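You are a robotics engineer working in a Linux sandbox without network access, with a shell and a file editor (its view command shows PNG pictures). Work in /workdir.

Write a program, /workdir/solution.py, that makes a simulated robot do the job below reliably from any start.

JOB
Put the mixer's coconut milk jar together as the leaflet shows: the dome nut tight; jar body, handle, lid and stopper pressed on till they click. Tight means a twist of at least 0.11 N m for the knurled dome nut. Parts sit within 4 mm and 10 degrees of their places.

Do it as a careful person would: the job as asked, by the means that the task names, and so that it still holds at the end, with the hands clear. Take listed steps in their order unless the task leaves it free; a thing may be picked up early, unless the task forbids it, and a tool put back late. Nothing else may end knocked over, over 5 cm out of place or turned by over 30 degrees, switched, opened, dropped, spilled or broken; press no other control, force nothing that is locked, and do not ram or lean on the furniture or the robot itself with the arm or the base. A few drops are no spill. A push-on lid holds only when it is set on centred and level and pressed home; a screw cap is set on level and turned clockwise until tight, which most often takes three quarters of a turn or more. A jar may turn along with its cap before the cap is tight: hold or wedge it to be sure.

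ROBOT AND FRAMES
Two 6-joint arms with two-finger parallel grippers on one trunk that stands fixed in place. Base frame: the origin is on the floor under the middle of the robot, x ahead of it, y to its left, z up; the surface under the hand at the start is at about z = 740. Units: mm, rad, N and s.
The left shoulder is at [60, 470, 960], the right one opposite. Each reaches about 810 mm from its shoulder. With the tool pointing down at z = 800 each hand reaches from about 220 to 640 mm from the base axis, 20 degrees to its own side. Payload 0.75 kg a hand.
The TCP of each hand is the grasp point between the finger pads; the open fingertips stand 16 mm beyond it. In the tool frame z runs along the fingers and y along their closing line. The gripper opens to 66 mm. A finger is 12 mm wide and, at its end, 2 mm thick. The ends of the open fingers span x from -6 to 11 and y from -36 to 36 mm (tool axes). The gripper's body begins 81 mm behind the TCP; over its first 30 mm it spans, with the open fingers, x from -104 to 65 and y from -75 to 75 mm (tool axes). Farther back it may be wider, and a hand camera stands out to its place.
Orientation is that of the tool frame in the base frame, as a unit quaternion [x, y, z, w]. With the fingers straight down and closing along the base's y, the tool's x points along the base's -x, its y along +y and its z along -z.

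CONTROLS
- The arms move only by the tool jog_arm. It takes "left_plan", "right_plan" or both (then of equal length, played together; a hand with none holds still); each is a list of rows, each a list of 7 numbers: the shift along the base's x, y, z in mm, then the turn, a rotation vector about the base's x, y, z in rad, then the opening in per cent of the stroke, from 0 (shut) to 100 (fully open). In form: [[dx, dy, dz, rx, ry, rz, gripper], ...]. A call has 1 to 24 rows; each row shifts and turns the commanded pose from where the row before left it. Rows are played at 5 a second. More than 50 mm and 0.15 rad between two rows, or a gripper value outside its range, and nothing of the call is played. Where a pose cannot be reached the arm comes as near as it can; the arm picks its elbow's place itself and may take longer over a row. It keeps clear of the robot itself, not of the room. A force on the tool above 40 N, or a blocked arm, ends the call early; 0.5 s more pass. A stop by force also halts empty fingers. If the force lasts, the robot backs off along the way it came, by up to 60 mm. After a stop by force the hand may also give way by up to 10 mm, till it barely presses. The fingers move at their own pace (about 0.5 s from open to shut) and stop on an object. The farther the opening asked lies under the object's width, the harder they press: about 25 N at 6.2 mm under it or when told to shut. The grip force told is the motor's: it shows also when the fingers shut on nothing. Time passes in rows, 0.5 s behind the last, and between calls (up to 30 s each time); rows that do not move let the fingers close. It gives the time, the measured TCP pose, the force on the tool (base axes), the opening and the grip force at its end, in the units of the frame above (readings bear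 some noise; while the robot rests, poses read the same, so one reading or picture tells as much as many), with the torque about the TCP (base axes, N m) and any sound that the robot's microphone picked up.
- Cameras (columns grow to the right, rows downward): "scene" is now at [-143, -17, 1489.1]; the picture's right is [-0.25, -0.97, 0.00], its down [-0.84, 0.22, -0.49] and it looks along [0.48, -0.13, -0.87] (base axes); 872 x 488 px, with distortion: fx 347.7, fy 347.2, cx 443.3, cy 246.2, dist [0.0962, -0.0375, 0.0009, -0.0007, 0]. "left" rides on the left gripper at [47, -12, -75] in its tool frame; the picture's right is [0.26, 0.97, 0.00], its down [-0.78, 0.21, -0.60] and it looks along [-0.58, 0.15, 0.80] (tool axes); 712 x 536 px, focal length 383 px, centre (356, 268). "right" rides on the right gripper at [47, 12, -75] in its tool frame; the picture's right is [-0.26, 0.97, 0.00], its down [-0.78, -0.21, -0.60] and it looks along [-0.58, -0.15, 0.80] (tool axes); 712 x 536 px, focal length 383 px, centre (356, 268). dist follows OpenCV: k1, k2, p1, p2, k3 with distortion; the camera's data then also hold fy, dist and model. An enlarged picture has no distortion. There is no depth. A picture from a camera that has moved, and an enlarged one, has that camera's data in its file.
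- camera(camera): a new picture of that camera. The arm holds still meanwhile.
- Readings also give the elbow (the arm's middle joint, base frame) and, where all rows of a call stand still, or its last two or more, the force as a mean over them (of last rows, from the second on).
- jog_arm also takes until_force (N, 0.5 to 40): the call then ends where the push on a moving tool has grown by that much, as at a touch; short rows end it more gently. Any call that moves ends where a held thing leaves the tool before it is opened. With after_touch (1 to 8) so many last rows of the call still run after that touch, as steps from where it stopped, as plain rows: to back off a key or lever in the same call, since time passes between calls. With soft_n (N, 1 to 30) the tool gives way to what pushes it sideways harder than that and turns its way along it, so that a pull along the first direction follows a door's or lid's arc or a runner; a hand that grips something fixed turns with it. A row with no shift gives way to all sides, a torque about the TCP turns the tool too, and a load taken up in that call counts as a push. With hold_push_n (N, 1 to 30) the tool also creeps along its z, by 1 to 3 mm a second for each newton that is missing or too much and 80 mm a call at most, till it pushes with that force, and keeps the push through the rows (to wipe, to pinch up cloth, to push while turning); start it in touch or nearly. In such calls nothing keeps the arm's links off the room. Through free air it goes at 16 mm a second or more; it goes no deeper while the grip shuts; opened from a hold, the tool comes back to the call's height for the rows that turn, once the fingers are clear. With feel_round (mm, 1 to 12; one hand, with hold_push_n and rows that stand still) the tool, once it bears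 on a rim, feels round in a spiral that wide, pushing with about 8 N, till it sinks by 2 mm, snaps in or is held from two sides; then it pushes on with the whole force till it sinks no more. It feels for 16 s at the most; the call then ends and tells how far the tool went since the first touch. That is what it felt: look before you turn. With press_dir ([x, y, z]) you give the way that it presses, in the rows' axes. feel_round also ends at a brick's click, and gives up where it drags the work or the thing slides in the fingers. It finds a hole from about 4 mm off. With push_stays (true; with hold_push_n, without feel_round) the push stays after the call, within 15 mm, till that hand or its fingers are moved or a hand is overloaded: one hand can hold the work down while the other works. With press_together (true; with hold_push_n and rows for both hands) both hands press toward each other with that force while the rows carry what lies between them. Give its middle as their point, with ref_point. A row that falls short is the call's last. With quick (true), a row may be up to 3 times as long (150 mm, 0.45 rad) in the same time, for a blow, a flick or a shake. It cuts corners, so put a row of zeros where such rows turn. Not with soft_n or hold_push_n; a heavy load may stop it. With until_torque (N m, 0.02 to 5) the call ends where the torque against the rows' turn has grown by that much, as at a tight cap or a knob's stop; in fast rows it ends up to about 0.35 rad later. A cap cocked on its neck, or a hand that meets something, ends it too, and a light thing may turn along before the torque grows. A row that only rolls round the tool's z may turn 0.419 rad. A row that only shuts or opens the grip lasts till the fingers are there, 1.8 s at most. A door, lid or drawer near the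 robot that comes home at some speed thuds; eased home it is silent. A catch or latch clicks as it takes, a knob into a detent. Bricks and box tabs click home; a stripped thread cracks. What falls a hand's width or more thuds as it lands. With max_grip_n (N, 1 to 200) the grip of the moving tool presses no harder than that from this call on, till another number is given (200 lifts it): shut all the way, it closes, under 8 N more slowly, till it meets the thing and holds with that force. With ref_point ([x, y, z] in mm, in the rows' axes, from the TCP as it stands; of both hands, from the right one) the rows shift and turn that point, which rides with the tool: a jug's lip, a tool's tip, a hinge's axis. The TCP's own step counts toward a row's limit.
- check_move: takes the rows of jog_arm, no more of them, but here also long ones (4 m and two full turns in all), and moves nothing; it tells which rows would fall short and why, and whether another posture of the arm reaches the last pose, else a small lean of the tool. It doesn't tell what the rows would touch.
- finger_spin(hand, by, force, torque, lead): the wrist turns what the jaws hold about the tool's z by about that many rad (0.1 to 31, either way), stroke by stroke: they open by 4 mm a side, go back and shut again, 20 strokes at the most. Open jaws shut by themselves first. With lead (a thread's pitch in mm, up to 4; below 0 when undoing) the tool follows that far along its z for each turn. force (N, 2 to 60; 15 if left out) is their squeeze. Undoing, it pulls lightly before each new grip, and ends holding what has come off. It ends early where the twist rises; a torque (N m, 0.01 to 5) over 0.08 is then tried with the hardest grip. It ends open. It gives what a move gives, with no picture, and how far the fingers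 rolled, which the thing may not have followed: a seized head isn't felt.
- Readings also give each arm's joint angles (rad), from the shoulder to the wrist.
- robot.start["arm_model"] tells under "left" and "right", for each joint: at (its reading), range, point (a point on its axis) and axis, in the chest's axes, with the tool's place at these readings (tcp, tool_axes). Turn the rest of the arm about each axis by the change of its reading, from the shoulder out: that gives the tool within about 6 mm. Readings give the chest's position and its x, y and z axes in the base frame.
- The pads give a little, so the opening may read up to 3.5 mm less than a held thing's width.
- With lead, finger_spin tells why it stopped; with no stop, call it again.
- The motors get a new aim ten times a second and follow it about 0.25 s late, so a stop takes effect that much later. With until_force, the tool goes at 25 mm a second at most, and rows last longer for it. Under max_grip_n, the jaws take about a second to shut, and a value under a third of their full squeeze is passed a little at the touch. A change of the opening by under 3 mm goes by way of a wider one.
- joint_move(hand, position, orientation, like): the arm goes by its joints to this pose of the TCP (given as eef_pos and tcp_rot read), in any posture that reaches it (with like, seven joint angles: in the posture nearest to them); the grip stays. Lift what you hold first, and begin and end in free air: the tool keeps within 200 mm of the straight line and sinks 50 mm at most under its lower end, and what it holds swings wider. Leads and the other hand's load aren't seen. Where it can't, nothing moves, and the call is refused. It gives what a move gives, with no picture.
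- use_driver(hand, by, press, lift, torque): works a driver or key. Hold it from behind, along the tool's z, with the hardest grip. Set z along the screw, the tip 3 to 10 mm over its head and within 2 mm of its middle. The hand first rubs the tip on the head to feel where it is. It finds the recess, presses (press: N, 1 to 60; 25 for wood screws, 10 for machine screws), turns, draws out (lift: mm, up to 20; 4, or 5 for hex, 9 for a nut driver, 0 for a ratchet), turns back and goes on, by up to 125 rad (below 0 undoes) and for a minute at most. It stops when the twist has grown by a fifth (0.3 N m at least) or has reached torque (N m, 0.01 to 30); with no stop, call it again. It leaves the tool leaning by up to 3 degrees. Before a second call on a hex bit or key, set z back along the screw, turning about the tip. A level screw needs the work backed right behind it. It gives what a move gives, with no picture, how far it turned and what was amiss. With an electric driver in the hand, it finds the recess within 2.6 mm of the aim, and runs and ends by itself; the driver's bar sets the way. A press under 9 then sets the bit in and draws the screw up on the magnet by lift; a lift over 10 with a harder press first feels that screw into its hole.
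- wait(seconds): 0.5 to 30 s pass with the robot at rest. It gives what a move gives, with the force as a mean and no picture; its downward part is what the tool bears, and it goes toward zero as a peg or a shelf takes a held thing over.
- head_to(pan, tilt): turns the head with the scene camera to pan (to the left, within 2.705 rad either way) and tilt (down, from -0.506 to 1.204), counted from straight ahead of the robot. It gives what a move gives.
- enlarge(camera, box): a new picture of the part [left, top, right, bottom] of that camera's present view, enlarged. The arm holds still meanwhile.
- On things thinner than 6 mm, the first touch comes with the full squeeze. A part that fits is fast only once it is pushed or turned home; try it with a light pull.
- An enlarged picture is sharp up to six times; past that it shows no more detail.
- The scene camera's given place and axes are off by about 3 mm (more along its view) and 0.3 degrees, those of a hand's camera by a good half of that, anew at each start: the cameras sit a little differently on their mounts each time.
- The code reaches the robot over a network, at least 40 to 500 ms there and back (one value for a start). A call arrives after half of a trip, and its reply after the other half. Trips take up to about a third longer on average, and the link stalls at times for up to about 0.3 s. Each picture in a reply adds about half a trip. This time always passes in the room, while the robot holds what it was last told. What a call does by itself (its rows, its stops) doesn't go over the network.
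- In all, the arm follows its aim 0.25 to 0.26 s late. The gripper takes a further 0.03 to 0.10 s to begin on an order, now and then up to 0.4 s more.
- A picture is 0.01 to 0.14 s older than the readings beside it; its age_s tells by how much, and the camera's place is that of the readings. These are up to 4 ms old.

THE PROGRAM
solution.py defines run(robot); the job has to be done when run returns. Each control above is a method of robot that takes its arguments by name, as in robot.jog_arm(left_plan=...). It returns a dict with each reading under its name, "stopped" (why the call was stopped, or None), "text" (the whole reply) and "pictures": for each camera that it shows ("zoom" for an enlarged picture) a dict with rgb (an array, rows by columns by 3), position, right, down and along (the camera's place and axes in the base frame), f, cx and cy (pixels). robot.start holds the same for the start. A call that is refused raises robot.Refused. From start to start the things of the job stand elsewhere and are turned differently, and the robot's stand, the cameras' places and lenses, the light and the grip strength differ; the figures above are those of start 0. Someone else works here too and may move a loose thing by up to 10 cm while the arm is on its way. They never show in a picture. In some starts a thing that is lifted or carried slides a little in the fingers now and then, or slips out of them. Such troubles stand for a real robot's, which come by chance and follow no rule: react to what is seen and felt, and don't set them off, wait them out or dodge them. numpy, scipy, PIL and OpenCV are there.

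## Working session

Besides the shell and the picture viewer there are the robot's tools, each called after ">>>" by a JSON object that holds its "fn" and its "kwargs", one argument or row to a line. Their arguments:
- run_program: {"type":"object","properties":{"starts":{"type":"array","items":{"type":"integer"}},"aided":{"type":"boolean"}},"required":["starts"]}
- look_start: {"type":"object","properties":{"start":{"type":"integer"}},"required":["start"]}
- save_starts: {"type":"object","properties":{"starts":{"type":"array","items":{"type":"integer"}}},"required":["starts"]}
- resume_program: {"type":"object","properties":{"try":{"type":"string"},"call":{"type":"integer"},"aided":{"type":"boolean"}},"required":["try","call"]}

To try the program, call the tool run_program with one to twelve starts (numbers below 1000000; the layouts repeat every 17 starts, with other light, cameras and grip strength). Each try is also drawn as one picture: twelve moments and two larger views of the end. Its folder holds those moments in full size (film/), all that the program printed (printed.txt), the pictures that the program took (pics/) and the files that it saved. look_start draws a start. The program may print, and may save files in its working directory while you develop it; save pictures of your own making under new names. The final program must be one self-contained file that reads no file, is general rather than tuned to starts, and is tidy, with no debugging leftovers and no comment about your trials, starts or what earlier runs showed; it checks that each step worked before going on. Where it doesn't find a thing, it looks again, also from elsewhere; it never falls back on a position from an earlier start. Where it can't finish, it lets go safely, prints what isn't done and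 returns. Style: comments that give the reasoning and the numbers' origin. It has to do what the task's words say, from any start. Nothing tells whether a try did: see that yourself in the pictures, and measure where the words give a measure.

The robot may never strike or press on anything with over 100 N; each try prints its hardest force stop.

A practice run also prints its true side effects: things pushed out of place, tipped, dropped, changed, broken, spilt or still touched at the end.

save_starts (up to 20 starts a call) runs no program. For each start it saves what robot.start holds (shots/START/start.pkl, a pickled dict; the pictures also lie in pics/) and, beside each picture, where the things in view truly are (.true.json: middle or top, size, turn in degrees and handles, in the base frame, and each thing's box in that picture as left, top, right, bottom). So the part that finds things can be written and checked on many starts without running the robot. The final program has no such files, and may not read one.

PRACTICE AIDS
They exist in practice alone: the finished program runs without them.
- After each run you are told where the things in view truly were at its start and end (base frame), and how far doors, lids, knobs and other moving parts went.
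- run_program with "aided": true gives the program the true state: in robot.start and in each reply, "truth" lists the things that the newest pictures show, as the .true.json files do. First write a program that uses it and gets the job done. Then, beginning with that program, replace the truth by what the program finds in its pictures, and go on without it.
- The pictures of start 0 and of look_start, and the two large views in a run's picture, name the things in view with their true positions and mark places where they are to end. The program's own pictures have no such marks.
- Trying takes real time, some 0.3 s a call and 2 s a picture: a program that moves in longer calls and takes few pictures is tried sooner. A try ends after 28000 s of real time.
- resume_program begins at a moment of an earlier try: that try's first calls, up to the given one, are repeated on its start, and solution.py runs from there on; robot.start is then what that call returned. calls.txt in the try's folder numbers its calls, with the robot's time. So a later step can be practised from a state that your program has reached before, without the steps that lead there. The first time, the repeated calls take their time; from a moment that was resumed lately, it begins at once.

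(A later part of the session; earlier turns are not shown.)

```bash
cd /workdir; for s in 35 36 38; do echo "#### $s"; awk '/===== gasket/{p=1} /===== sleeve/{p=0} p' runs/046_start$s/log.txt | cut -c1-250 | sed 's/TRUE//; s/  */ /g' | head -32; done
```

```text
#### 35
===== gasket #357 t478
[cp gask call 357]
 L83 #359 r 1.1mm 0.2d | foot 0.81/114 0.2mm 0.2d | gasket 0.97/161 0.3mm 0.2d 
 INSPECT L84 #362 1s gasket [ 337. -145. 744.] y-7 t0 -> [ 337. -145. 744.] y-9 t0 ['0.95 t0', '0.94 t0'] gasket [335, -142, 744] y79.0 t0
 PLAN gasket 4.8s cost 16.9 (r 449 40>40 [445. -98.])
 L85 #366 r 1.0mm 0.2d | foot 0.80/143 0.8mm 0.0d | gasket 0.93/428 0.7mm 4.0d 
 L86 #368 r 0.8mm 0.1d | foot 1.00/15 0.4mm 1.0d | gasket 0.93/187 0.9mm 3.4d 
 L87 #371 r 0.6mm 0.1d | gasket 0.86/194 1.0mm 3.5d 
 L88 #377 r 0.2mm 0.1d | foot 0.96/25 0.5mm 1.2d | gasket 0.91/318 2.3mm 1.9d 
 TOOK w6.7 q [ 1.08 0.88 1.17 -0.24 1.77 -0.4 ] inhand [-1.6 -0.1 -1.2 1.7 -0.5 -0.5] [ 336. -144. 804.] y-126 t1 gasket [334, -142, 804] y82.0 t1
 INSERT q [0.5 0.86 1.13 0.77 1.18 1.3 ]
[cp in_gask call 379]
 L89 #381 r 0.9mm 0.2d | foot 0.85/223 0.7mm 0.0d | gasket 0.92/325 0.5mm 0.5d off [ 0.8 -3.4 47.9] rot [-0.4 0.3 -0. ] r foot [443, -95, 779] y-22.0 t0 | gasket [443, -98, 822] y-70.0 t0
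 L90 #384 r 0.2mm 0.3d | foot 0.75/160 0.2mm 0.1d | gasket 0.92/307 0.1mm 0.2d off [-1.2 0.1 21.3] rot [-0. -0.3 0. ] r foot [443, -95, 779] y-22.0 t0 | gasket [442, -95, 796] y-70.0 t0
 L91 #388 r 0.0mm 0.1d | foot 0.74/177 0.1mm 0.1d | gasket 0.91/294 0.1mm 0.3d off [ 0.1 -0.2 19.2] rot [-0.3 -0.8 0. ] r foot [443, -95, 779] y-22.0 t0 | gasket [443, -95, 793] y-70.0 t1
 L92 #391 r 0.2mm 0.1d | foot 0.80/241 0.4mm 0.1d | gasket 0.91/280 0.3mm 0.3d off [-0.4 0.4 15.1] rot [ 0.3 -0.3 -0. ] r foot [443, -95, 779] y-22.0 t0 | gasket [443, -94, 789] y-70.0 t0
 L93 #394 r 0.3mm 0.1d | foot 0.79/157 0.2mm 0.1d | gasket 0.91/302 0.1mm 0.3d off [ 0.3 0.1 22.5] rot [-0.3 0.2 -0. ] r foot [443, -95, 779] y-22.0 t0 | gasket [443, -95, 797] y-70.0 t0
 L94 #397 r 0.3mm 0.0d | foot 0.79/240 0.2mm 0.2d | gasket 0.91/278 0.2mm 0.4d off [-0.4 0.6 15.1] rot [ 0.4 -0.4 -0. ] r foot [443, -95, 779] y-22.0 t0 | gasket [443, -94, 789] y-70.0 t0
 L95 #400 r 0.5mm 0.0d | foot 0.63/153 0.5mm 0.3d | gasket 0.91/311 0.0mm 0.3d off [-0.2 0.2 23.8] rot [-0. 0.1 -0. ] r foot [443, -95, 779] y-22.0 t0 | gasket [444, -94, 800] y-70.0 t0
 L96 #406 r 0.1mm 0.0d | foot 0.76/147 0.3mm 0.2d | gasket 0.90/304 0.0mm 0.1d off [ 1.4 0.8 24.1] rot [ 0.2 -0.3 -0. ] r foot [443, -95, 779] y-22.0 t0 | gasket [445, -94, 798] y-70.0 t0
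 L97 #410 r 0.1mm 0.0d | foot 0.76/151 0.2mm 0.1d | gasket 0.89/301 0.0mm 0.2d off [ 1.6 0.3 23.2] rot [-0.1 -0.6 0. ] r foot [443, -95, 779] y-22.0 t0 | gasket [445, -94, 798] y-70.0 t0
 L98 #413 r 0.4mm 0.1d | foot 0.78/241 0.4mm 0.5d | gasket 0.91/277 0.1mm 0.3d off [-0.2 0.8 15.4] rot [ 0.3 -0.2 -0. ] r foot [444, -95, 779] y-22.0 t0 | gasket [443, -94, 789] y-70.0 t0
 L99 #416 r 0.3mm 0.0d | foot 0.74/154 0.3mm 0.0d | gasket 0.91/308 0.2mm 0.4d off [-1.5 0.6 22.4] rot [-0.1 0.7 -0. ] r foot [444, -95, 779] y-22.0 t0 | gasket [442, -94, 797] y-70.0 t1
 L100 #422 r 0.3mm 0.0d | foot 0.73/156 0.3mm 0.1d | gasket 0.91/304 0.3mm 0.2d off [-1.1 0.6 20.8] rot [0.1 0.1 0. ] r foot [444, -95, 779] y-22.0 t0 | gasket [442, -94, 795] y-70.0 t0
 L101 #427 r 0.2mm 0.0d | foot 0.74/157 0.2mm 0.1d | gasket 0.91/301 0.1mm 0.1d off [-0.9 0.3 20. ] rot [0.1 0.1 0. ] r foot [444, -95, 779] y-22.0 t0 | gasket [443, -94, 794] y-70.0 t0
 L102 #430 r 0.1mm 0.1d | foot 0.78/195 0.5mm 0.1d | gasket 0.87/279 2.1mm 1.8d off [-2.2 -1.1 14.4] rot [-0.8 2.1 -0. ] r foot [443, -95, 779] y-22.0 t0 | gasket [441, -96, 788] y-70.0 t3
 L103 #433 r 0.0mm 0.0d | foot 0.76/169 0.1mm 0.1d | gasket 0.92/304 0.2mm 1.0d off [-1.2 -1.8 20.7] rot [-0.4 1.3 -0. ] r foot [443, -95, 779] y-22.0 t0 | gasket [441, -97, 795] y-70.0 t2
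 L104 #439 r 0.1mm 0.1d | foot 0.72/128 0.2mm 0.1d | gasket 0.92/304 0.3mm 0.5d off [ 0.5 2. 22.2] rot [1.4 0.2 0. ] r foot [443, -95, 779] y-22.0 t0 | gasket [443, -93, 796] y-70.0 t1
 L105 #445 r 0.1mm 0.0d | foot 0.74/151 0.1mm 0.1d | gasket 0.91/304 0.1mm 0.1d off [-0.4 0.4 21.4] rot [0.7 0.6 0. ] r foot [443, -95, 779] y-22.0 t0 | gasket [442, -94, 796] y-70.0 t1
 L106 #448 r 0.3mm 0.1d | foot 0.77/238 0.4mm 0.1d | gasket 0.92/277 0.4mm 0.4d off [-0.9 0. 15. ] rot [0.3 0.2 0. ] r foot [443, -95, 779] y-22.0 t0 | gasket [442, -95, 789] y-69.0 t1
 L107 #451 r 0.3mm 0.0d | foot 0.78/160 0.5mm 0.1d | gasket 0.90/303 0.1mm 0.2d off [ 0.6 -0.7 22. ] rot [-0.1 -0.2 0. ] r foot [443, -95, 779] y-22.0 t0 | gasket [444, -95, 797] y-69.0 t1
 L108 #455 r 0.1mm 0.0d | foot 0.76/162 0.4mm 0.0d | gasket 0.92/322 0.2mm 0.2d off [-0. -1.2 22.8] rot [-0.3 0.1 -0. ] r foot [443, -95, 779] y-22.0 t0 | gasket [443, -96, 797] y-69.0 t1
#### 36
===== gasket #425 t546
[cp gask call 425]
 L99 #427 r 1.1mm 0.2d | gasket 0.97/146 1.4mm 1.1d 
 INSPECT L100 #430 1s gasket [ 541. -416. 755.] y5 t1 -> [ 541. -415. 756.] y-4 t0 ['0.91 t0', '0.90 t1'] gasket [536, -416, 756] y146.0 t0
 PLAN gasket 7.2s cost 17.1 (r 9 40>40 [326. -35.])
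 L101 #433 r 0.7mm 0.2d | gasket 0.89/360 1.2mm 6.0d 
 L102 #435 r 0.3mm 0.1d | gasket 0.97/150 0.4mm 0.9d 
 L103 #438 r 0.2mm 0.0d | gasket 0.86/157 0.4mm 1.1d 
 L104 #442 r 0.1mm 0.0d | gasket 0.87/321 3.4mm 3.2d 
 TOOK w6.8 q [-0.14 0.91 1.16 0.66 1.32 0.99] inhand [-1.4 -0.1 -1.6 3.4 0.7 0.9] [ 541. -417. 785.] y6 t2 gasket [537, -418, 787] y148.0 t2
 INSERT q [0.78 0.86 1.13 0.69 1.29 1.11]
[cp in_gask call 443]
 L105 #445 r 0.8mm 0.6d | foot 0.88/232 0.6mm 0.2d | gasket 0.91/324 0.4mm 0.6d off [-0.5 1.1 51.1] rot [ 0. 0.5 -0. ] r foot [322, -37, 779] y95.0 t0 | gasket [321, -36, 825] y-167.0 t0
 L106 #448 r 0.1mm 0.1d | foot 0.74/157 0.3mm 0.5d | gasket 0.84/308 0.4mm 0.9d off [ 0.7 1. 22.1] rot [0.7 0.1 0. ] r foot [322, -37, 779] y95.0 t0 | gasket [322, -36, 797] y-167.0 t0
 L107 #454 r 0.1mm 0.0d | foot 0.75/160 0.3mm 0.1d | gasket 0.84/320 0.0mm 0.2d off [-0.1 -0.1 22.2] rot [0.4 0.1 0. ] r foot [322, -37, 779] y95.0 t0 | gasket [321, -37, 797] y-167.0 t0
 L108 #457 r 0.3mm 0.1d | foot 0.81/224 1.2mm 0.3d | gasket 0.93/277 0.5mm 0.6d off [ 2.4 1.6 16.4] rot [ 0.5 -0.5 -0. ] r foot [323, -36, 779] y96.0 t0 | gasket [325, -34, 790] y-166.0 t0
 L109 #460 r 0.2mm 0.0d | foot 0.75/169 0.2mm 0.3d | gasket 0.82/304 0.2mm 0.2d off [ 1. 0.1 21.5] rot [-0.1 -0.1 0. ] r foot [323, -36, 779] y96.0 t0 | gasket [324, -36, 796] y-166.0 t1
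 L110 #466 r 0.3mm 0.1d | foot 0.73/151 0.1mm 0.3d | gasket 0.82/314 0.1mm 0.2d off [ 1. 0.5 23.1] rot [0.3 0. 0. ] r foot [323, -36, 779] y96.0 t0 | gasket [324, -35, 797] y-166.0 t0
 L111 #471 r 0.1mm 0.0d | foot 0.73/159 0.2mm 0.0d | gasket 0.87/321 0.1mm 0.1d off [-0.2 -0. 24.2] rot [-0.1 0.6 -0. ] r foot [323, -36, 779] y96.0 t0 | gasket [322, -36, 799] y-166.0 t1
 L112 #474 r 0.2mm 0.1d | foot 0.81/235 0.2mm 0.1d | gasket 0.85/279 0.2mm 0.4d off [ 0.7 0.5 15.3] rot [ 0.3 -0.2 0. ] r foot [323, -36, 779] y96.0 t0 | gasket [323, -35, 789] y-166.0 t0
 L113 #477 r 0.3mm 0.0d | foot 0.75/166 0.3mm 0.2d | gasket 0.85/305 0.1mm 0.2d off [ 0.1 -0. 20.5] rot [-0.2 0.2 -0. ] r foot [323, -36, 779] y96.0 t0 | gasket [323, -36, 795] y-166.0 t1
 L114 #483 r 0.3mm 0.1d | foot 0.76/182 0.4mm 0.1d | gasket 0.89/298 0.1mm 0.2d off [ 1.9 -1.3 21. ] rot [-0.4 -0.4 0. ] r foot [323, -36, 779] y96.0 t0 | gasket [325, -37, 795] y-165.0 t1
 L115 #488 r 0.1mm 0.0d | foot 0.76/161 0.1mm 0.0d | gasket 0.83/309 0.1mm 0.2d off [ 1.4 0.1 22.7] rot [-0.3 -0. 0. ] r foot [323, -36, 779] y96.0 t0 | gasket [324, -36, 797] y-166.0 t1
 L116 #491 r 0.0mm 0.0d | foot 0.80/233 0.1mm 0.2d | gasket 0.83/283 0.2mm 0.3d off [ 1.3 0.4 15.9] rot [ 0.1 -0.1 -0. ] r foot [323, -36, 779] y96.0 t0 | gasket [324, -35, 790] y-166.0 t1
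 L117 #494 r 0.2mm 0.0d | foot 0.76/165 0.3mm 0.3d | gasket 0.84/310 0.2mm 0.2d off [-0.7 -0.8 20.5] rot [-0.6 0.5 -0. ] r foot [323, -36, 779] y96.0 t0 | gasket [322, -36, 796] y-166.0 t1
 L118 #500 r 0.2mm 0.0d | foot 0.76/165 0.4mm 0.2d | gasket 0.83/300 0.1mm 0.1d off [-0.4 -0.3 19.7] rot [ 0.1 -0.1 -0. ] r foot [323, -36, 779] y96.0 t0 | gasket [322, -36, 794] y-166.0 t0
 L119 #503 r 0.1mm 0.0d | foot 0.74/155 0.3mm 0.1d | gasket 0.84/316 0.0mm 0.2d off [-1.7 0.3 20.6] rot [0.2 0.3 0. ] r foot [323, -36, 779] y96.0 t0 | gasket [321, -35, 795] y-166.0 t1
 L120 #506 r 0.1mm 0.1d | foot 0.81/239 0.4mm 0.2d | gasket 0.85/282 0.2mm 0.3d off [-0.9 -0.4 15. ] rot [ 0.3 -0.3 -0. ] r foot [323, -36, 779] y96.0 t0 | gasket [322, -36, 789] y-165.0 t0
 L121 #509 r 0.3mm 0.0d | foot 0.75/154 0.5mm 0.2d | gasket 0.85/323 0.1mm 0.4d off [ 0.4 0.5 22.8] rot [ 0.1 0.2 -0. ] r foot [323, -36, 779] y96.0 t0 | gasket [323, -35, 798] y-165.0 t0
 L122 #515 r 0.2mm 0.0d | foot 0.72/167 0.2mm 0.2d | gasket 0.87/324 0.1mm 0.2d off [-0.5 -0.6 24.4] rot [-0. 0.7 -0. ] r foot [323, -36, 779] y96.0 t0 | gasket [322, -36, 799] y-165.0 t1
 L123 #518 r 0.1mm 0.0d | foot 0.75/146 0.2mm 0.1d | gasket 0.88/325 0.0mm 0.2d off [ 0.1 1.3 24.8] rot [0.7 0.4 0. ] r foot [323, -36, 779] y96.0 t0 | gasket [323, -34, 799] y-165.0 t0
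 L124 #521 r 0.2mm 0.1d | foot 0.82/235 0.4mm 0.1d | gasket 0.85/271 0.2mm 0.5d off [ 1. 0.2 15.4] rot [ 0.2 -0.3 -0. ] r foot [323, -36, 779] y96.0 t0 | gasket [324, -35, 789] y-165.0 t0
#### 38
===== gasket #347 t494
[cp gask call 347]
 L81 #349 r 1.2mm 0.3d | gasket 0.95/164 1.3mm 0.2d 
 INSPECT L82 #352 1s gasket [ 636. -485. 749.] y16 t10 -> [ 636. -485. 750.] y7 t9 ['0.74 t9', '0.73 t9'] gasket [635, -477, 752] y12.0 t9
 PLAN gasket 1.8s cost 16.2 (r 397 31>40 [ 374. -102.])
 L83 #355 r 0.4mm 0.1d | gasket 0.89/417 1.8mm 0.7d 
 L84 #357 r 0.8mm 0.1d | gasket 0.82/186 0.8mm 1.2d 
 L85 #359 r 0.2mm 0.1d | gasket 0.79/158 0.7mm 0.6d 
 L86 #363 r 0.2mm 0.0d | gasket 0.71/252 1.4mm 1.5d 
 TOOK w6.7 q [ 0.16 0.89 1.16 -0.51 0.85 1.23] inhand [ 0.8 -0.4 -1.5 2.1 -0.1 0.2] [ 635. -486. 775.] y136 t10 gasket [634, -476, 778] y11.0 t10
 INSERT q [ 0.59 0.48 1.85 0.96 0.96 -2.04]
[cp in_gask call 365]
 L87 #367 r 0.4mm 0.5d | foot 0.65/224 0.5mm 0.1d | gasket 0.70/248 0.2mm 0.3d off [-2.9 -0.1 47.1] rot [-0.9 -0.1 -0. ] r foot [370, -99, 779] y-79.0 t0 | gasket [367, -100, 822] y170.0 t1
 L88 #370 r 0.8mm 0.2d | foot 0.66/265 0.1mm 0.8d | gasket 0.69/247 0.6mm 0.9d off [-1. 0.2 21.1] rot [-0.8 -0.4 -0. ] r foot [370, -99, 779] y-79.0 t0 | gasket [369, -100, 796] y170.0 t1
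 L89 #373 r 0.1mm 0.0d | foot 0.69/251 0.4mm 0.3d | gasket 0.71/249 0.1mm 0.2d off [ 0.7 -0.4 20.5] rot [-0.8 -0.7 0. ] r foot [370, -99, 779] y-79.0 t0 | gasket [371, -101, 795] y170.0 t1
 L90 #379 r 0.2mm 0.1d | foot 0.67/266 0.2mm 0.1d | gasket 0.71/246 0.1mm 0.2d off [-0.4 0.6 21.7] rot [-0.5 -0.2 0. ] r foot [370, -99, 779] y-79.0 t0 | gasket [370, -100, 796] y170.0 t1
 L91 #382 r 0.0mm 0.0d | foot 0.78/187 0.2mm 0.4d | gasket 0.70/243 0.1mm 0.6d off [ 0.8 0.2 14.7] rot [-0.2 -0.2 0. ] r foot [370, -99, 779] y-79.0 t0 | gasket [371, -100, 789] y170.0 t0
 L92 #385 r 0.2mm 0.1d | foot 0.66/267 0.6mm 0.2d | gasket 0.70/246 0.3mm 0.5d off [-0.1 -0.2 21.9] rot [ 0. -0.1 -0. ] r foot [369, -100, 779] y-78.0 t0 | gasket [369, -102, 797] y171.0 t0
 L93 #388 r 0.2mm 0.1d | foot 0.70/190 0.8mm 1.0d | gasket 0.79/195 1.1mm 1.5d off [ 2.9 -0.2 14.6] rot [ 1. -1. -0.] r foot [369, -100, 779] y-78.0 t0 | gasket [371, -100, 789] y171.0 t1
 L94 #391 r 0.3mm 0.1d | foot 0.69/303 1.6mm 0.9d | gasket 0.69/229 0.3mm 0.3d off [ 0.8 3.9 24.2] rot [ 0. -0.6 0. ] r foot [369, -100, 779] y-78.0 t0 | gasket [370, -98, 799] y171.0 t1
 L95 #397 r 0.3mm 0.1d | foot 0.69/296 0.4mm 0.3d | gasket 0.70/235 0.2mm 0.1d off [ 3.1 0.3 23.2] rot [ 0.2 -0.3 -0. ] r foot [369, -100, 779] y-78.0 t0 | gasket [372, -101, 798] y170.0 t1
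 L96 #402 r 0.1mm 0.1d | foot 0.71/290 0.2mm 0.2d | gasket 0.68/229 0.1mm 0.2d off [ 0.7 -0. 23.2] rot [-0.1 0.5 0. ] r foot [369, -100, 779] y-78.0 t0 | gasket [369, -102, 798] y171.0 t1
 L97 #405 r 0.4mm 0.1d | foot 0.83/183 1.0mm 1.1d | gasket 0.79/190 0.3mm 0.5d off [ 1.9 -0.6 14.3] rot [ 0.5 -0.7 -0. ] r foot [369, -100, 779] y-78.0 t0 | gasket [370, -101, 789] y170.0 t1
 L98 #408 r 0.4mm 0.1d | foot 0.65/274 2.2mm 0.3d | gasket 0.70/231 0.6mm 0.6d off [ 2.8 2.5 21. ] rot [ 0.1 -0.4 0. ] r foot [368, -101, 779] y-78.0 t0 | gasket [370, -101, 796] y171.0 t1
 L99 #414 r 0.2mm 0.1d | foot 0.76/247 0.6mm 0.3d | gasket 0.70/236 0.4mm 0.9d off [-1. 0.2 20.2] rot [-0.4 -0.8 0. ] r foot [368, -101, 779] y-78.0 t0 | gasket [367, -103, 795] y171.0 t1
 L100 #417 r 0.2mm 0.1d | foot 0.81/192 0.7mm 0.5d | gasket 0.67/231 0.1mm 0.5d off [ 0.7 0.6 14.7] rot [-0.1 -0.4 0. ] r foot [368, -101, 779] y-78.0 t0 | gasket [369, -102, 789] y171.0 t1
 L101 #420 r 0.2mm 0.0d | foot 0.68/275 1.2mm 0.5d | gasket 0.70/236 0.2mm 0.4d off [ 0.9 1.3 22. ] rot [ 0.3 0. -0. ] r foot [367, -101, 779] y-78.0 t0 | gasket [369, -102, 797] y171.0 t0
 L102 #424 r 0.1mm 0.0d | foot 0.70/283 0.5mm 0.0d | gasket 0.68/239 0.4mm 0.5d off [ 0.8 1.7 22.6] rot [0.7 0.7 0. ] r foot [367, -101, 779] y-78.0 t0 | gasket [368, -102, 798] y171.0 t0
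 L103 #427 r 0.2mm 0.0d | foot 0.66/270 0.4mm 0.1d | gasket 0.69/231 0.1mm 0.2d off [-0. 1. 22.7] rot [0.8 0.7 0. ] r foot [367, -101, 779] y-78.0 t0 | gasket [367, -102, 797] y171.0 t0
 L104 #430 r 0.4mm 0.1d | foot 0.78/181 1.7mm 1.3d | gasket 0.80/186 0.3mm 0.3d off [ 1.9 -0.7 14.3] rot [ 0.2 -0.6 0. ] r foot [367, -101, 779] y-78.0 t0 | gasket [369, -102, 789] y171.0 t1
 L105 #433 r 0.3mm 0.1d | foot 0.68/299 2.0mm 1.2d | gasket 0.68/233 0.2mm 0.2d off [ 2.8 1.9 23.2] rot [ 0. -0.1 0. ] r foot [366, -102, 779] y-78.0 t0 | gasket [369, -102, 798] y171.0 t1
 L106 #439 r 0.2mm 0.1d | foot 0.70/282 0.3mm 0.1d | gasket 0.69/235 0.3mm 0.8d off [ 1.3 -0.5 23.1] rot [-0.4 -0.7 0. ] r foot [366, -102, 779] y-78.0 t0 | gasket [368, -104, 798] y171.0 t1
```

```bash
cd /workdir; cat > dev/sec.sh <<'E'
#!/bin/bash
# sec.sh RUN from to  [grep filter]
awk "/===== $2/{p=1} /===== $3/{p=0} p" /workdir/runs/$1/log.txt | sed 's/TRUE//; s/  */ /g; s/\[ /[/g' | cut -c1-${W:-200}
E
chmod +x dev/sec.sh; for s in 34 35 36 37 39; do echo "#### $s"; dev/sec.sh 046_start$s gasket sleeve > /tmp/x; grep "PLAN\|TOOK\|SETB\|heard\|INSPECT" /tmp/x | cut -c1-170; tail -5 /tmp/x; done
```

```text
#### 34
 INSPECT L78 #337 1s gasket [508. -373. 756.] y5 t0 -> [508. -373. 756.] y4 t0 ['0.93 t0', '0.92 t0'] gasket [503, -368, 756] y-108.0 t0
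 PLAN gasket 5.9s cost 16.8 (r 229 40>40 [378. -148.])
 TOOK w6.6 q [0.51 0.86 1.29 -0.46 1.57 -0.6 ] inhand [-2. 0.1 -1.9 1.9 0.5 -0.8] [508. -372. 780.] y11 t1 gasket [502, -367, 781] y-104.0 t1
 L114 #475 r 0.1mm 0.0d | foot 0.84/203 0.3mm 0.0d | gasket 0.90/285 0.2mm 0.2d off [1.2 -2.3 22.8] rot [-0.5 -0.5 0. ] r foot [371, -142, 779] y-8.0 t0 | gasket [371, -144, 797] y147.0 t1
 L115 #478 r 0.1mm 0.1d | foot 0.84/286 0.2mm 0.0d | gasket 0.90/234 0.2mm 0.4d off [0.6 -1.1 12.8] rot [-0. -0.2 0. ] r foot [371, -142, 779] y-8.0 t0 | gasket [371, -143, 786] y148.0 t1
 L116 #485 r 1.5mm 0.1d | foot 0.74/717 4.7mm 0.2d | gasket 0.95/393 0.9mm 1.1d off [-0.4 -0.8 -0.1] rot [-0.1 0. -0. ] r foot [374, -137, 779] y-8.0 t0 | gasket [374, -138, 774] y148.0 t0
 MISFIT 0.9
 DONE r foot [374, -137, 779] y-8.0 t0 | gasket [374, -138, 774] y148.0 t0
#### 35
 INSPECT L84 #362 1s gasket [337. -145. 744.] y-7 t0 -> [337. -145. 744.] y-9 t0 ['0.95 t0', '0.94 t0'] gasket [335, -142, 744] y79.0 t0
 PLAN gasket 4.8s cost 16.9 (r 449 40>40 [445. -98.])
 TOOK w6.7 q [1.08 0.88 1.17 -0.24 1.77 -0.4 ] inhand [-1.6 -0.1 -1.2 1.7 -0.5 -0.5] [336. -144. 804.] y-126 t1 gasket [334, -142, 804] y82.0 t1
SETBACK #513 the gasket catches on its way down @ ['fit_part', 'put_on', 'insert']
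 PLAN gasket 5.0s cost 14.8 (r 449 10>40 [447. -95.])
SETBACK #626 the gasket catches on its way down @ ['fit_part', 'put_on', 'insert']
 PLAN gasket 4.7s cost 14.5 (r 449 16>40 [446. -97.])
 L168 #674 r 0.1mm 0.0d | foot 0.71/147 0.0mm 0.1d | gasket 0.93/316 0.0mm 0.3d off [-1.5 0.1 22.5] rot [0.6 0.1 0. ] r foot [445, -94, 779] y-21.0 t0 | gasket [443, -94, 797] y-83.0 t1
 L169 #677 r 0.2mm 0.1d | foot 0.83/224 0.1mm 0.3d | gasket 0.92/273 0.1mm 0.2d off [-0.4 0.2 13.4] rot [0. -0.2 -0. ] r foot [445, -94, 779] y-21.0 t0 | gasket [444, -94, 787] y-83.0 t0
 L170 #684 r 1.3mm 0.2d | foot 0.77/698 4.0mm 1.1d | gasket 0.94/395 0.6mm 1.1d off [0.6 -0.1 -0. ] rot [0.1 0.1 0. ] r foot [449, -92, 779] y-22.0 t0 | gasket [450, -92, 774] y-83.0 t0
 MISFIT 0.6
 DONE r foot [449, -92, 779] y-22.0 t0 | gasket [450, -92, 774] y-83.0 t0
#### 36
 INSPECT L100 #430 1s gasket [541. -416. 755.] y5 t1 -> [541. -415. 756.] y-4 t0 ['0.91 t0', '0.90 t1'] gasket [536, -416, 756] y146.0 t0
 PLAN gasket 7.2s cost 17.1 (r 9 40>40 [326. -35.])
 TOOK w6.8 q [-0.14 0.91 1.16 0.66 1.32 0.99] inhand [-1.4 -0.1 -1.6 3.4 0.7 0.9] [541. -417. 785.] y6 t2 gasket [537, -418, 787] y148.0 t2
SETBACK #582 the gasket catches on its way down @ ['fit_part', 'put_on', 'insert']
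 PLAN gasket 3.5s cost 14.7 (r 9 8>40 [327. -34.])
 L149 #623 r 0.1mm 0.0d | foot 0.76/166 0.3mm 0.0d | gasket 0.86/305 0.1mm 0.1d off [-0.3 -0.2 19.2] rot [-0. -0.3 -0. ] r foot [323, -36, 779] y96.0 t0 | gasket [322, -35, 793] y-173.0 t1
 L150 #626 r 0.1mm 0.1d | foot 0.80/235 0.3mm 0.0d | gasket 0.88/276 0.2mm 0.4d off [-0.3 -0.5 12.2] rot [0.2 -0.5 -0. ] r foot [323, -35, 779] y96.0 t0 | gasket [322, -36, 786] y-173.0 t1
 L151 #633 r 1.5mm 0.3d | foot 0.73/684 4.0mm 1.3d | gasket 0.94/485 1.3mm 1.6d off [-1.1 -0.7 -0. ] rot [-0. -0.2 -0. ] r foot [326, -31, 779] y95.0 t0 | gasket [325, -32, 774] y-174.0 t0
 MISFIT 1.3
 DONE r foot [326, -31, 779] y95.0 t0 | gasket [325, -32, 774] y-174.0 t0
#### 37
 INSPECT L93 #425 1s gasket [645. -438. 755.] y3 t13 -> [645. -438. 755.] y-22 t13 ['0.87 t13', '0.87 t12'] gasket [645, -438, 754] y23.0 t13
 PLAN gasket 4.3s cost 15.9 (r 97 30>40 [442. -159.])
SETBACK #431 the gasket is not where it was @ ['fit_part', 'put_on', 'fetch', 'take', 'expect']
 INSPECT L98 #445 1s gasket [688. -511. 744.] y-7 t0 -> [688. -511. 744.] y-5 t0 ['0.92 t1', '0.92 t1'] gasket [687, -510, 744] y33.0 t0
 PLAN gasket 3.0s cost 17.1 (r 75 40>40 [443. -158.])
 TOOK w7.0 q [-0.28 1.05 0.97 0.81 0.81 1.85] inhand [-2.3 -0.1 -0.8 1.1 -2.2 1. ] [688. -501. 765.] y-101 t3 gasket [684, -504, 765] y38.0 t2
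SETBACK #598 the gasket catches on its way down @ ['fit_part', 'put_on', 'insert']
 PLAN gasket 3.3s cost 14.8 (r 75 8>40 [447. -154.])
 L141 #617 r 0.1mm 0.0d | foot 0.86/172 0.3mm 0.1d | gasket 0.91/279 0.4mm 0.7d off [0.1 0.2 23.1] rot [-0.6 -0.6 -0. ] r foot [447, -152, 779] y-36.0 t0 | gasket [447, -152, 797] y-51.0 t1
 L142 #620 r 0.0mm 0.1d | foot 0.86/269 0.2mm 0.2d | gasket 0.88/223 0.3mm 0.2d off [0.2 0.4 12.2] rot [-0.4 -0.2 -0. ] r foot [447, -152, 779] y-36.0 t0 | gasket [447, -152, 786] y-50.0 t1
 L143 #627 r 0.9mm 0.3d | foot 0.64/572 2.8mm 0.2d | gasket 0.87/254 0.9mm 0.6d off [0.4 0.6 -0.4] rot [0.2 -0.3 0. ] r foot [444, -154, 779] y-36.0 t0 | gasket [444, -153, 774] y-53.0 t0
 MISFIT 0.9
 DONE r foot [444, -154, 779] y-36.0 t0 | gasket [444, -153, 774] y-53.0 t0
#### 39
 INSPECT L75 #327 1s gasket [522. -348. 756.] y5 t0 -> [522. -348. 756.] y4 t0 ['0.94 t0', '0.94 t0'] gasket [526, -347, 756] y-50.0 t0
 PLAN gasket 5.1s cost 16.8 (r 295 40>40 [321. -65.])
 TOOK w6.2 q [0.5 0.97 1.07 -0.39 1.67 -0.59] inhand [-2.4 0.5 -0.8 0.9 -0.2 -1.4] [523. -346. 780.] y-36 t0 gasket [526, -346, 781] y-48.0 t0
 L86 #361 r 0.0mm 0.0d | foot 0.78/161 0.2mm 0.1d | gasket 0.93/315 0.0mm 0.2d off [-0.2 -0.3 23.5] rot [-0. 0.5 -0. ] r foot [325, -62, 779] y12.0 t0 | gasket [325, -62, 798] y-152.0 t0
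 L87 #364 r 0.5mm 0.0d | foot 0.81/242 0.5mm 0.0d | gasket 0.87/250 0.1mm 0.4d off [-0.2 -0.7 12.2] rot [-0.1 -0.2 -0. ] r foot [325, -62, 779] y12.0 t0 | gasket [325, -63, 786] y-152.0 t0
 L88 #371 r 0.9mm 0.1d | foot 0.49/673 3.7mm 2.8d | gasket 0.52/397 1.3mm 0.6d off [0.2 0.8 1. ] rot [-0.4 0.4 0. ] r foot [329, -56, 779] y12.0 t0 | gasket [330, -55, 774] y-152.0 t0
 MISFIT 1.1
 DONE r foot [329, -56, 779] y12.0 t0 | gasket [330, -55, 774] y-152.0 t0
```

```bash
cd /workdir; echo "### 34"; W=220 dev/sec.sh 046_start34 sleeve body | grep -v "^SURVEY" | head -34; echo "### 39"; W=220 dev/sec.sh 046_start39 sleeve body | head -40
```

```text
### 34
===== sleeve #485 t622
[cp slee call 485]
 L117 #488 l 7.2mm 1.9d | sleeve 0.80/172 2.3mm 0.4d 
 INSPECT L118 #491 5s sleeve [541. 294. 801.] y-20 t0 -> [540. 294. 801.] y-21 t0 ['0.64 t1', '0.65 t1', '0.58 t179', '0.16 t86'] sleeve [534, 298, 801] y103.0 t0
 PLAN sleeve 8.5s cost 11.9 (l 228 30>30 [381. -143.])
 L119 #494 l 2.1mm 0.5d | sleeve 0.82/488 1.1mm 14.0d 
 L120 #496 l 1.1mm 0.1d | sleeve 0.86/165 0.9mm 2.9d 
 L121 #499 l 0.4mm 0.1d | sleeve 0.67/168 0.2mm 4.7d 
 L122 #507 l 0.3mm 0.1d | sleeve 0.69/291 3.7mm 3.3d 
 TOOK w3.2 q [0.16 0.91 0.84 0.31 1.85 0.58] inhand [0.2 -3.5 -3.1 3.2 0.7 0.3] [540. 297. 828.] y-35 t3 sleeve [535, 299, 829] y107.0 t3
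 INSERT q [1.06 1.02 0.49 0.29 1.2 2.67]
[cp in_slee call 508]
 L123 #510 l 6.9mm 1.3d | foot 0.81/50 2.4mm 2.4d | sleeve 0.61/320 1.6mm 0.9d off [4.6 0.3 40. ] rot [0.3 -1.7 -0. ] r foot [374, -137, 779] y-8.0 t0 | sleeve [380, -140, 858] y178.0 t2
 L124 #514 l 0.5mm 0.1d | foot 0.66/69 1.0mm 1.1d | sleeve 0.58/336 0.3mm 0.4d off [-0.3 1.3 39.5] rot [0. 0.4 -0. ] r foot [374, -137, 779] y-8.0 t0 | sleeve [377, -139, 858] y178.0 t2
 L125 #517 l 0.3mm 0.0d | foot 0.75/56 0.5mm 0.1d | sleeve 0.61/330 0.2mm 0.4d off [3.1 -0.5 32. ] rot [-0.6 -0.2 0. ] r foot [374, -137, 779] y-8.0 t0 | sleeve [379, -140, 850] y178.0 t1
 L126 #520 l 0.5mm 0.1d | foot 0.82/56 0.1mm 0.1d | sleeve 0.61/336 0.3mm 0.4d off [3. -0.3 43.4] rot [-0.5 -0.6 -0. ] r foot [374, -137, 779] y-8.0 t0 | sleeve [379, -140, 862] y178.0 t1
 L127 #523 l 0.3mm 0.1d | foot 0.88/67 0.2mm 0.2d | sleeve 0.63/343 0.7mm 0.6d off [-1. 0.2 42.5] rot [-0.4 0.5 0. ] r foot [374, -137, 779] y-8.0 t0 | sleeve [376, -139, 862] y178.0 t2
 L128 #526 l 0.2mm 0.0d | foot 0.27/31 0.5mm 0.2d | sleeve 0.57/307 0.5mm 0.4d off [0.5 3.3 18.5] rot [0.4 0.4 -0. ] r foot [374, -137, 779] y-8.0 t0 | sleeve [377, -137, 838] y178.0 t3
 L129 #529 l 0.1mm 0.0d | foot 0.29/34 0.7mm 0.2d | sleeve 0.56/315 0.2mm 0.4d off [0.1 1.5 16.9] rot [0.2 0.1 0. ] r foot [374, -137, 779] y-8.0 t0 | sleeve [377, -138, 835] y178.0 t2
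 L130 #535 l 0.2mm 0.0d | sleeve 0.52/296 0.3mm 0.5d off [-0.8 0.6 13.7] rot [0.3 0.5 -0. ] r foot [374, -137, 779] y-8.0 t0 | sleeve [376, -139, 833] y177.0 t3
 L131 #541 l 0.2mm 0.0d | foot 0.14/22 0.7mm 0.4d | sleeve 0.53/299 0.4mm 0.5d off [0.1 3. 13. ] rot [0.1 -0.1 0. ] r foot [374, -137, 779] y-8.0 t0 | sleeve [376, -137, 832] y177.0 t2
SETBACK #541 the foot is not where it was @ ['fit_part', 'put_on', 'insert', 'watch', 'expect']
RECOVER #541
RECOVER #541
RECOVER #541
RECOVER #541
RECOVER #541
END t696 calls 541 cpu 211 mem 424 catches []
 PLAN sleeve 33.7s cost 8.3 (l 228 30>30 [305. 30.])
 L132 #544 l 1.2mm 0.3d | sleeve 0.64/313 1.2mm 1.1d 
### 39
===== sleeve #371 t531
[cp slee call 371]
 L89 #374 l 4.0mm 6.7d | sleeve 0.10/135 1.9mm 3.8d 
 INSPECT L90 #377 3s sleeve [596. 216. 800.] y-3 t4 -> [606. 233. 794.] y-8 t2 ['0.37 t2', '0.30 t177', '0.24 t1', '0.16 t80'] sleeve [611, 223, 789] y160.0 t0
 PLAN sleeve 5.9s cost 7.5 (l 94 9>10 [324. -61.])
 L91 #380 l 4.2mm 0.8d | sleeve 0.92/450 11.1mm 2.5d 
 L92 #382 l 1.7mm 0.1d | sleeve 0.16/162 3.5mm 3.5d 
SETBACK #382 the sleeve is not where it was @ ['fit_part', 'put_on', 'fetch', 'take', 'expect']
RECOVER #382
SURVEY L93 #391 foot [325. -60. 780.] y12 t0; sleeve [656. 135. 789.] y-2 t0; body [487. 115. 804.] y-91 t0; handle [573. 45. 761.] y-50 t49; lid [363. 337. 763.] y-0 t14; stoppe [613. -182. 756.] y1 t0; small [451. -337
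===== sleeve #391 t565
 L94 #393 l 5.0mm 0.8d | sleeve 0.57/131 2.8mm 0.0d 
 INSPECT L95 #396 4s sleeve [657. 138. 789.] y-2 t0 -> [657. 137. 789.] y-2 t0 ['0.46 t0', '0.46 t0', '0.44 t180', '0.18 t4'] sleeve [659, 141, 789] y160.0 t0
 PLAN sleeve 6.4s cost 11.0 (l 118 30>30 [325. -60.])
 L96 #400 l 3.6mm 0.3d | sleeve 0.91/465 0.6mm 0.7d 
 L97 #402 l 0.5mm 0.1d | sleeve 0.79/164 0.1mm 1.3d 
 L98 #404 l 0.4mm 0.1d | sleeve 0.67/169 0.2mm 1.0d 
 L99 #410 l 0.2mm 0.0d | sleeve 0.54/283 2.5mm 2.8d 
 TOOK w3.2 q [0.46 0.92 0.85 0.34 0.9 2.65] inhand [0.2 -2.1 -1.6 2.5 1.1 -0.2] [656. 139. 817.] y145 t2 sleeve [657, 143, 817] y164.0 t2
 INSERT q [0.91 0.77 0.95 0.59 1.44 1.6 ]
[cp in_slee call 411]
 L100 #413 l 1.3mm 0.4d | foot 0.32/62 1.4mm 0.7d | sleeve 0.72/316 0.7mm 0.8d off [-4.5 -5.2 45.8] rot [-0.9 0.1 0. ] r foot [329, -56, 779] y12.0 t0 | sleeve [325, -62, 863] y76.0 t0
 L101 #416 l 0.1mm 0.1d | foot 0.39/50 0.1mm 1.1d | sleeve 0.67/308 0.2mm 0.5d off [1.9 0.8 38.8] rot [-0.1 0. 0. ] r foot [329, -56, 779] y12.0 t0 | sleeve [332, -57, 857] y76.0 t1
 L102 #420 l 0.1mm 0.0d | foot 0.33/59 0.2mm 0.3d | sleeve 0.68/316 0.1mm 0.6d off [0.8 -0.3 39.9] rot [-0.2 0.3 -0. ] r foot [329, -56, 779] y12.0 t0 | sleeve [331, -58, 858] y76.0 t1
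 L103 #423 l 0.1mm 0.0d | foot 0.35/55 0.3mm 1.0d | sleeve 0.63/309 0.2mm 0.5d off [-0.8 0.8 25.5] rot [0.1 0.5 -0. ] r foot [329, -56, 779] y12.0 t0 | sleeve [329, -57, 843] y76.0 t1
 L104 #426 l 0.3mm 0.0d | foot 0.28/35 0.4mm 2.1d | sleeve 0.62/288 0.6mm 0.8d off [1.2 -0.3 13.4] rot [-0.4 -0.1 0. ] r foot [329, -56, 779] y12.0 t0 | sleeve [330, -57, 832] y76.0 t1
 L105 #432 l 0.2mm 0.0d | foot 0.15/40 0.6mm 0.7d | sleeve 0.58/293 0.1mm 0.6d off [0.9 -0.9 13.2] rot [-0.5 0.1 0. ] r foot [329, -56, 779] y12.0 t0 | sleeve [329, -57, 832] y76.0 t1
SETBACK #432 the foot is not where it was @ ['fit_part', 'put_on', 'insert', 'watch', 'expect']
RECOVER #432
SURVEY L106 #440 foot [325. -59. 780.] y12 t0; body [487. 117. 804.] y-91 t0; handle [579. 47. 757.] y-61 t50; lid [363. 337. 763.] y3 t13; stoppe [613. -181. 756.] y1 t0; small [451. -336. 753.] y-86 t0; large [417. 173
===== sleeve #440 t639
 PLAN sleeve 10.8s cost 9.3 (l 118 3>30 [325. -59.])
 INSERT q [0.91 0.74 0.99 0.59 1.41 1.68]
[cp in_slee call 441]
 L107 #443 l 0.7mm 0.1d | foot 0.16/62 0.8mm 1.3d | sleeve 0.50/329 3.1mm 1.6d off [-6.5 -2.1 45.7] rot [-0. 1.7 -0. ] r foot [329, -56, 779] y12.0 t0 | sleeve [322, -62, 863] y79.0 t5
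SETBACK #443 the foot is not where it was @ ['fit_part', 'put_on', 'insert', 'watch', 'expect']
RECOVER #443
SURVEY L108 #451 foot [325. -58. 780.] y12 t0; body [487. 117. 804.] y-91 t0; handle [578. 47. 757.] y-61 t50; lid [363. 337. 763.] y4 t13; stoppe [613. -180. 756.] y1 t0; small [451. -335. 753.] y-86 t0; large [418. 173
===== sleeve #451 t668
 PLAN sleeve 9.4s cost 9.3 (l 118 6>30 [325. -58.])
```

```bash
cd /workdir; echo "### 37"; W=260 dev/sec.sh 046_start37 body handle | head -14;  W=200 dev/sec.sh 046_start37 nut gasket | grep -B4 -A6 SETBACK; echo "### 38";  W=200 dev/sec.sh 046_start38 gasket sleeve | grep  "PLAN\|SETB\|SURVEY" | tail -8
```

```text
### 37
===== body #708 t998
[cp body call 708]
 PLAN handle 1.0s cost 16.5 (l 113 1>45 [354. 30.] AIR) (r 17 45>0 [392. -119.])
 PLAN handle 0.7s cost 16.6 (l 113 1>45 [354. 30.] AIR) (r 17 45>0 [407. -209.])
 PLAN handle 0.9s cost 16.4 (l 113 1>45 [354. 30.] AIR) (r 17 45>0 [497. -195.])
 PLAN handle 1.1s cost 17.9 (l 113 1>45 [354. 30.] AIR) (r 16 46>10 [482. -105.])
 L165 #711 l 1.4mm 0.3d | body 0.65/124 2.7mm 3.2d 
 INSPECT L166 #714 10s body [608. 73. 805.] y155 t1 -> [607. 74. 805.] y155 t0 ['0.64 t0', '0.61 t1', '0.48 t1', '0.23 t5'] r body [608, 77, 804] y155.0 t0
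SETBACK #714 no hand has a way to bring the body to its place @ ['fit_part', 'put_on', 'fetch', 'plan']
RECOVER #714
SURVEY L167 #721 foot [445. -157. 779.] y144 t0; body [607. 74. 805.] y156 t0; handle [386. 6. 762.] y101 t90; lid [468. 261. 767.] y47 t1; stoppe [636. -67. 756.] y4 t0; small [499. -345. 753.] y-95 t0; large [501. 141. 788.] y-88 t0; leafle [702. -86. 873.] 
===== body #721 t1028
 PLAN handle 0.8s cost 16.5 (l 113 0>45 [354. 30.] AIR) (r 17 45>0 [392. -119.])
 PLAN handle 0.5s cost 16.6 (l 113 0>45 [354. 30.] AIR) (r 17 45>0 [407. -209.])
 L76 #328 r 0.3mm 0.3d | foot 0.70/208 0.9mm 0.1d | nut 0.69/60 0.5mm 0.0d off [0.3 0.2 2.6] rot [-0.4 0.6 0. ] r foot [419, -130, 779] y-2.0 t0 | me nut [419, -130, 817] y132.0 t0
 roll {'force': 10} twist 0.201 z 822.0 w 21.9 [6.3 4.7 8.5]
 roll {} twist 0.052 z 820.5 w 38.5 [3.9 3.8 -1.1]
 L77 #336 r 0.3mm 0.0d | foot 0.03/202 1.1mm 1.0d | nut 0.10/74 0.0mm 0.0d off [0.3 0.2 2.6] rot [-0.4 0.6 0. ] r foot [449, -145, 779] y-41.0 t0 | me nut [449, -145, 817] y-45.0 t0
SETBACK #336 the foot is not where it was @ ['fit_part', 'tighten', 'expect']
RECOVER #336
SURVEY L78 #346 foot [448. -148. 779.] y138 t0; gasket [644. -442. 754.] y4 t14; sleeve [624. 235. 801.] y-20 t0; body [611. 73. 801.] y156 t2; handle [386. 5. 762.] y100 t90; lid [468. 260. 767.] y24
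===== nut #346 t467
 L79 #348 r 1.0mm 0.1d | foot 0.86/202 0.2mm 0.3d | nut 0.56/33 0.0mm 0.0d off [-0.3 0. 2.6] rot [0.1 -0. -0. ] r foot [449, -145, 779] y-41.0 t0 | me nut [449, -145, 817] y-45.0 t0
 INSPECT L80 #351 10s foot [448. -148. 779.] y139 t0 -> [448. -148. 779.] y139 t0 ['0.66 t0', '0.59 t1', '0.56 t2', '0.53 t2'] r foot [449, -145, 779] y-41.0 t0
 L81 #354 r 1.3mm 0.1d | foot 0.79/546 0.6mm 0.1d | nut 0.58/248 0.9mm 0.7d off [0.1 0. -0.9] rot [-0.4 -0.3 -0. ] r foot [449, -145, 779] y-41.0 t0 | me nut [449, -145, 817] y-45.0 t0
### 38
SETBACK #769 the gasket catches on its way down @ ['fit_part', 'put_on', 'insert']
SURVEY L193 #777 foot [368. -106. 779.] y102 t0; sleeve [618. 215. 802.] y-13 t1; body [598. 61. 804.] y-112 t0; handle [562. -181. 750.] y83 t60; lid [465. 243. 766.] y-25 t2; stoppe [662. -90. 756.]
 PLAN gasket 4.9s cost 15.0 (r 397 12>40 [368. -106.])
SETBACK #898 the gasket catches on its way down @ ['fit_part', 'put_on', 'insert']
SURVEY L227 #906 foot [369. -106. 779.] y102 t0; sleeve [618. 214. 802.] y-11 t1; body [598. 61. 804.] y-111 t0; handle [562. -181. 750.] y83 t60; lid [465. 243. 766.] y-40 t2; stoppe [661. -90. 756.]
SETBACK #906 no hand has a way to bring the gasket to its place @ ['fit_part', 'put_on', 'fetch', 'plan']
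SURVEY L228 #912 foot [369. -106. 779.] y102 t0; sleeve [618. 214. 802.] y-10 t1; body [597. 61. 804.] y-111 t0; handle [562. -181. 750.] y83 t60; lid [465. 243. 766.] y-53 t2; stoppe [661. -90. 756.]
SETBACK #912 no hand has a way to bring the gasket to its place @ ['fit_part', 'put_on', 'fetch', 'plan']
```

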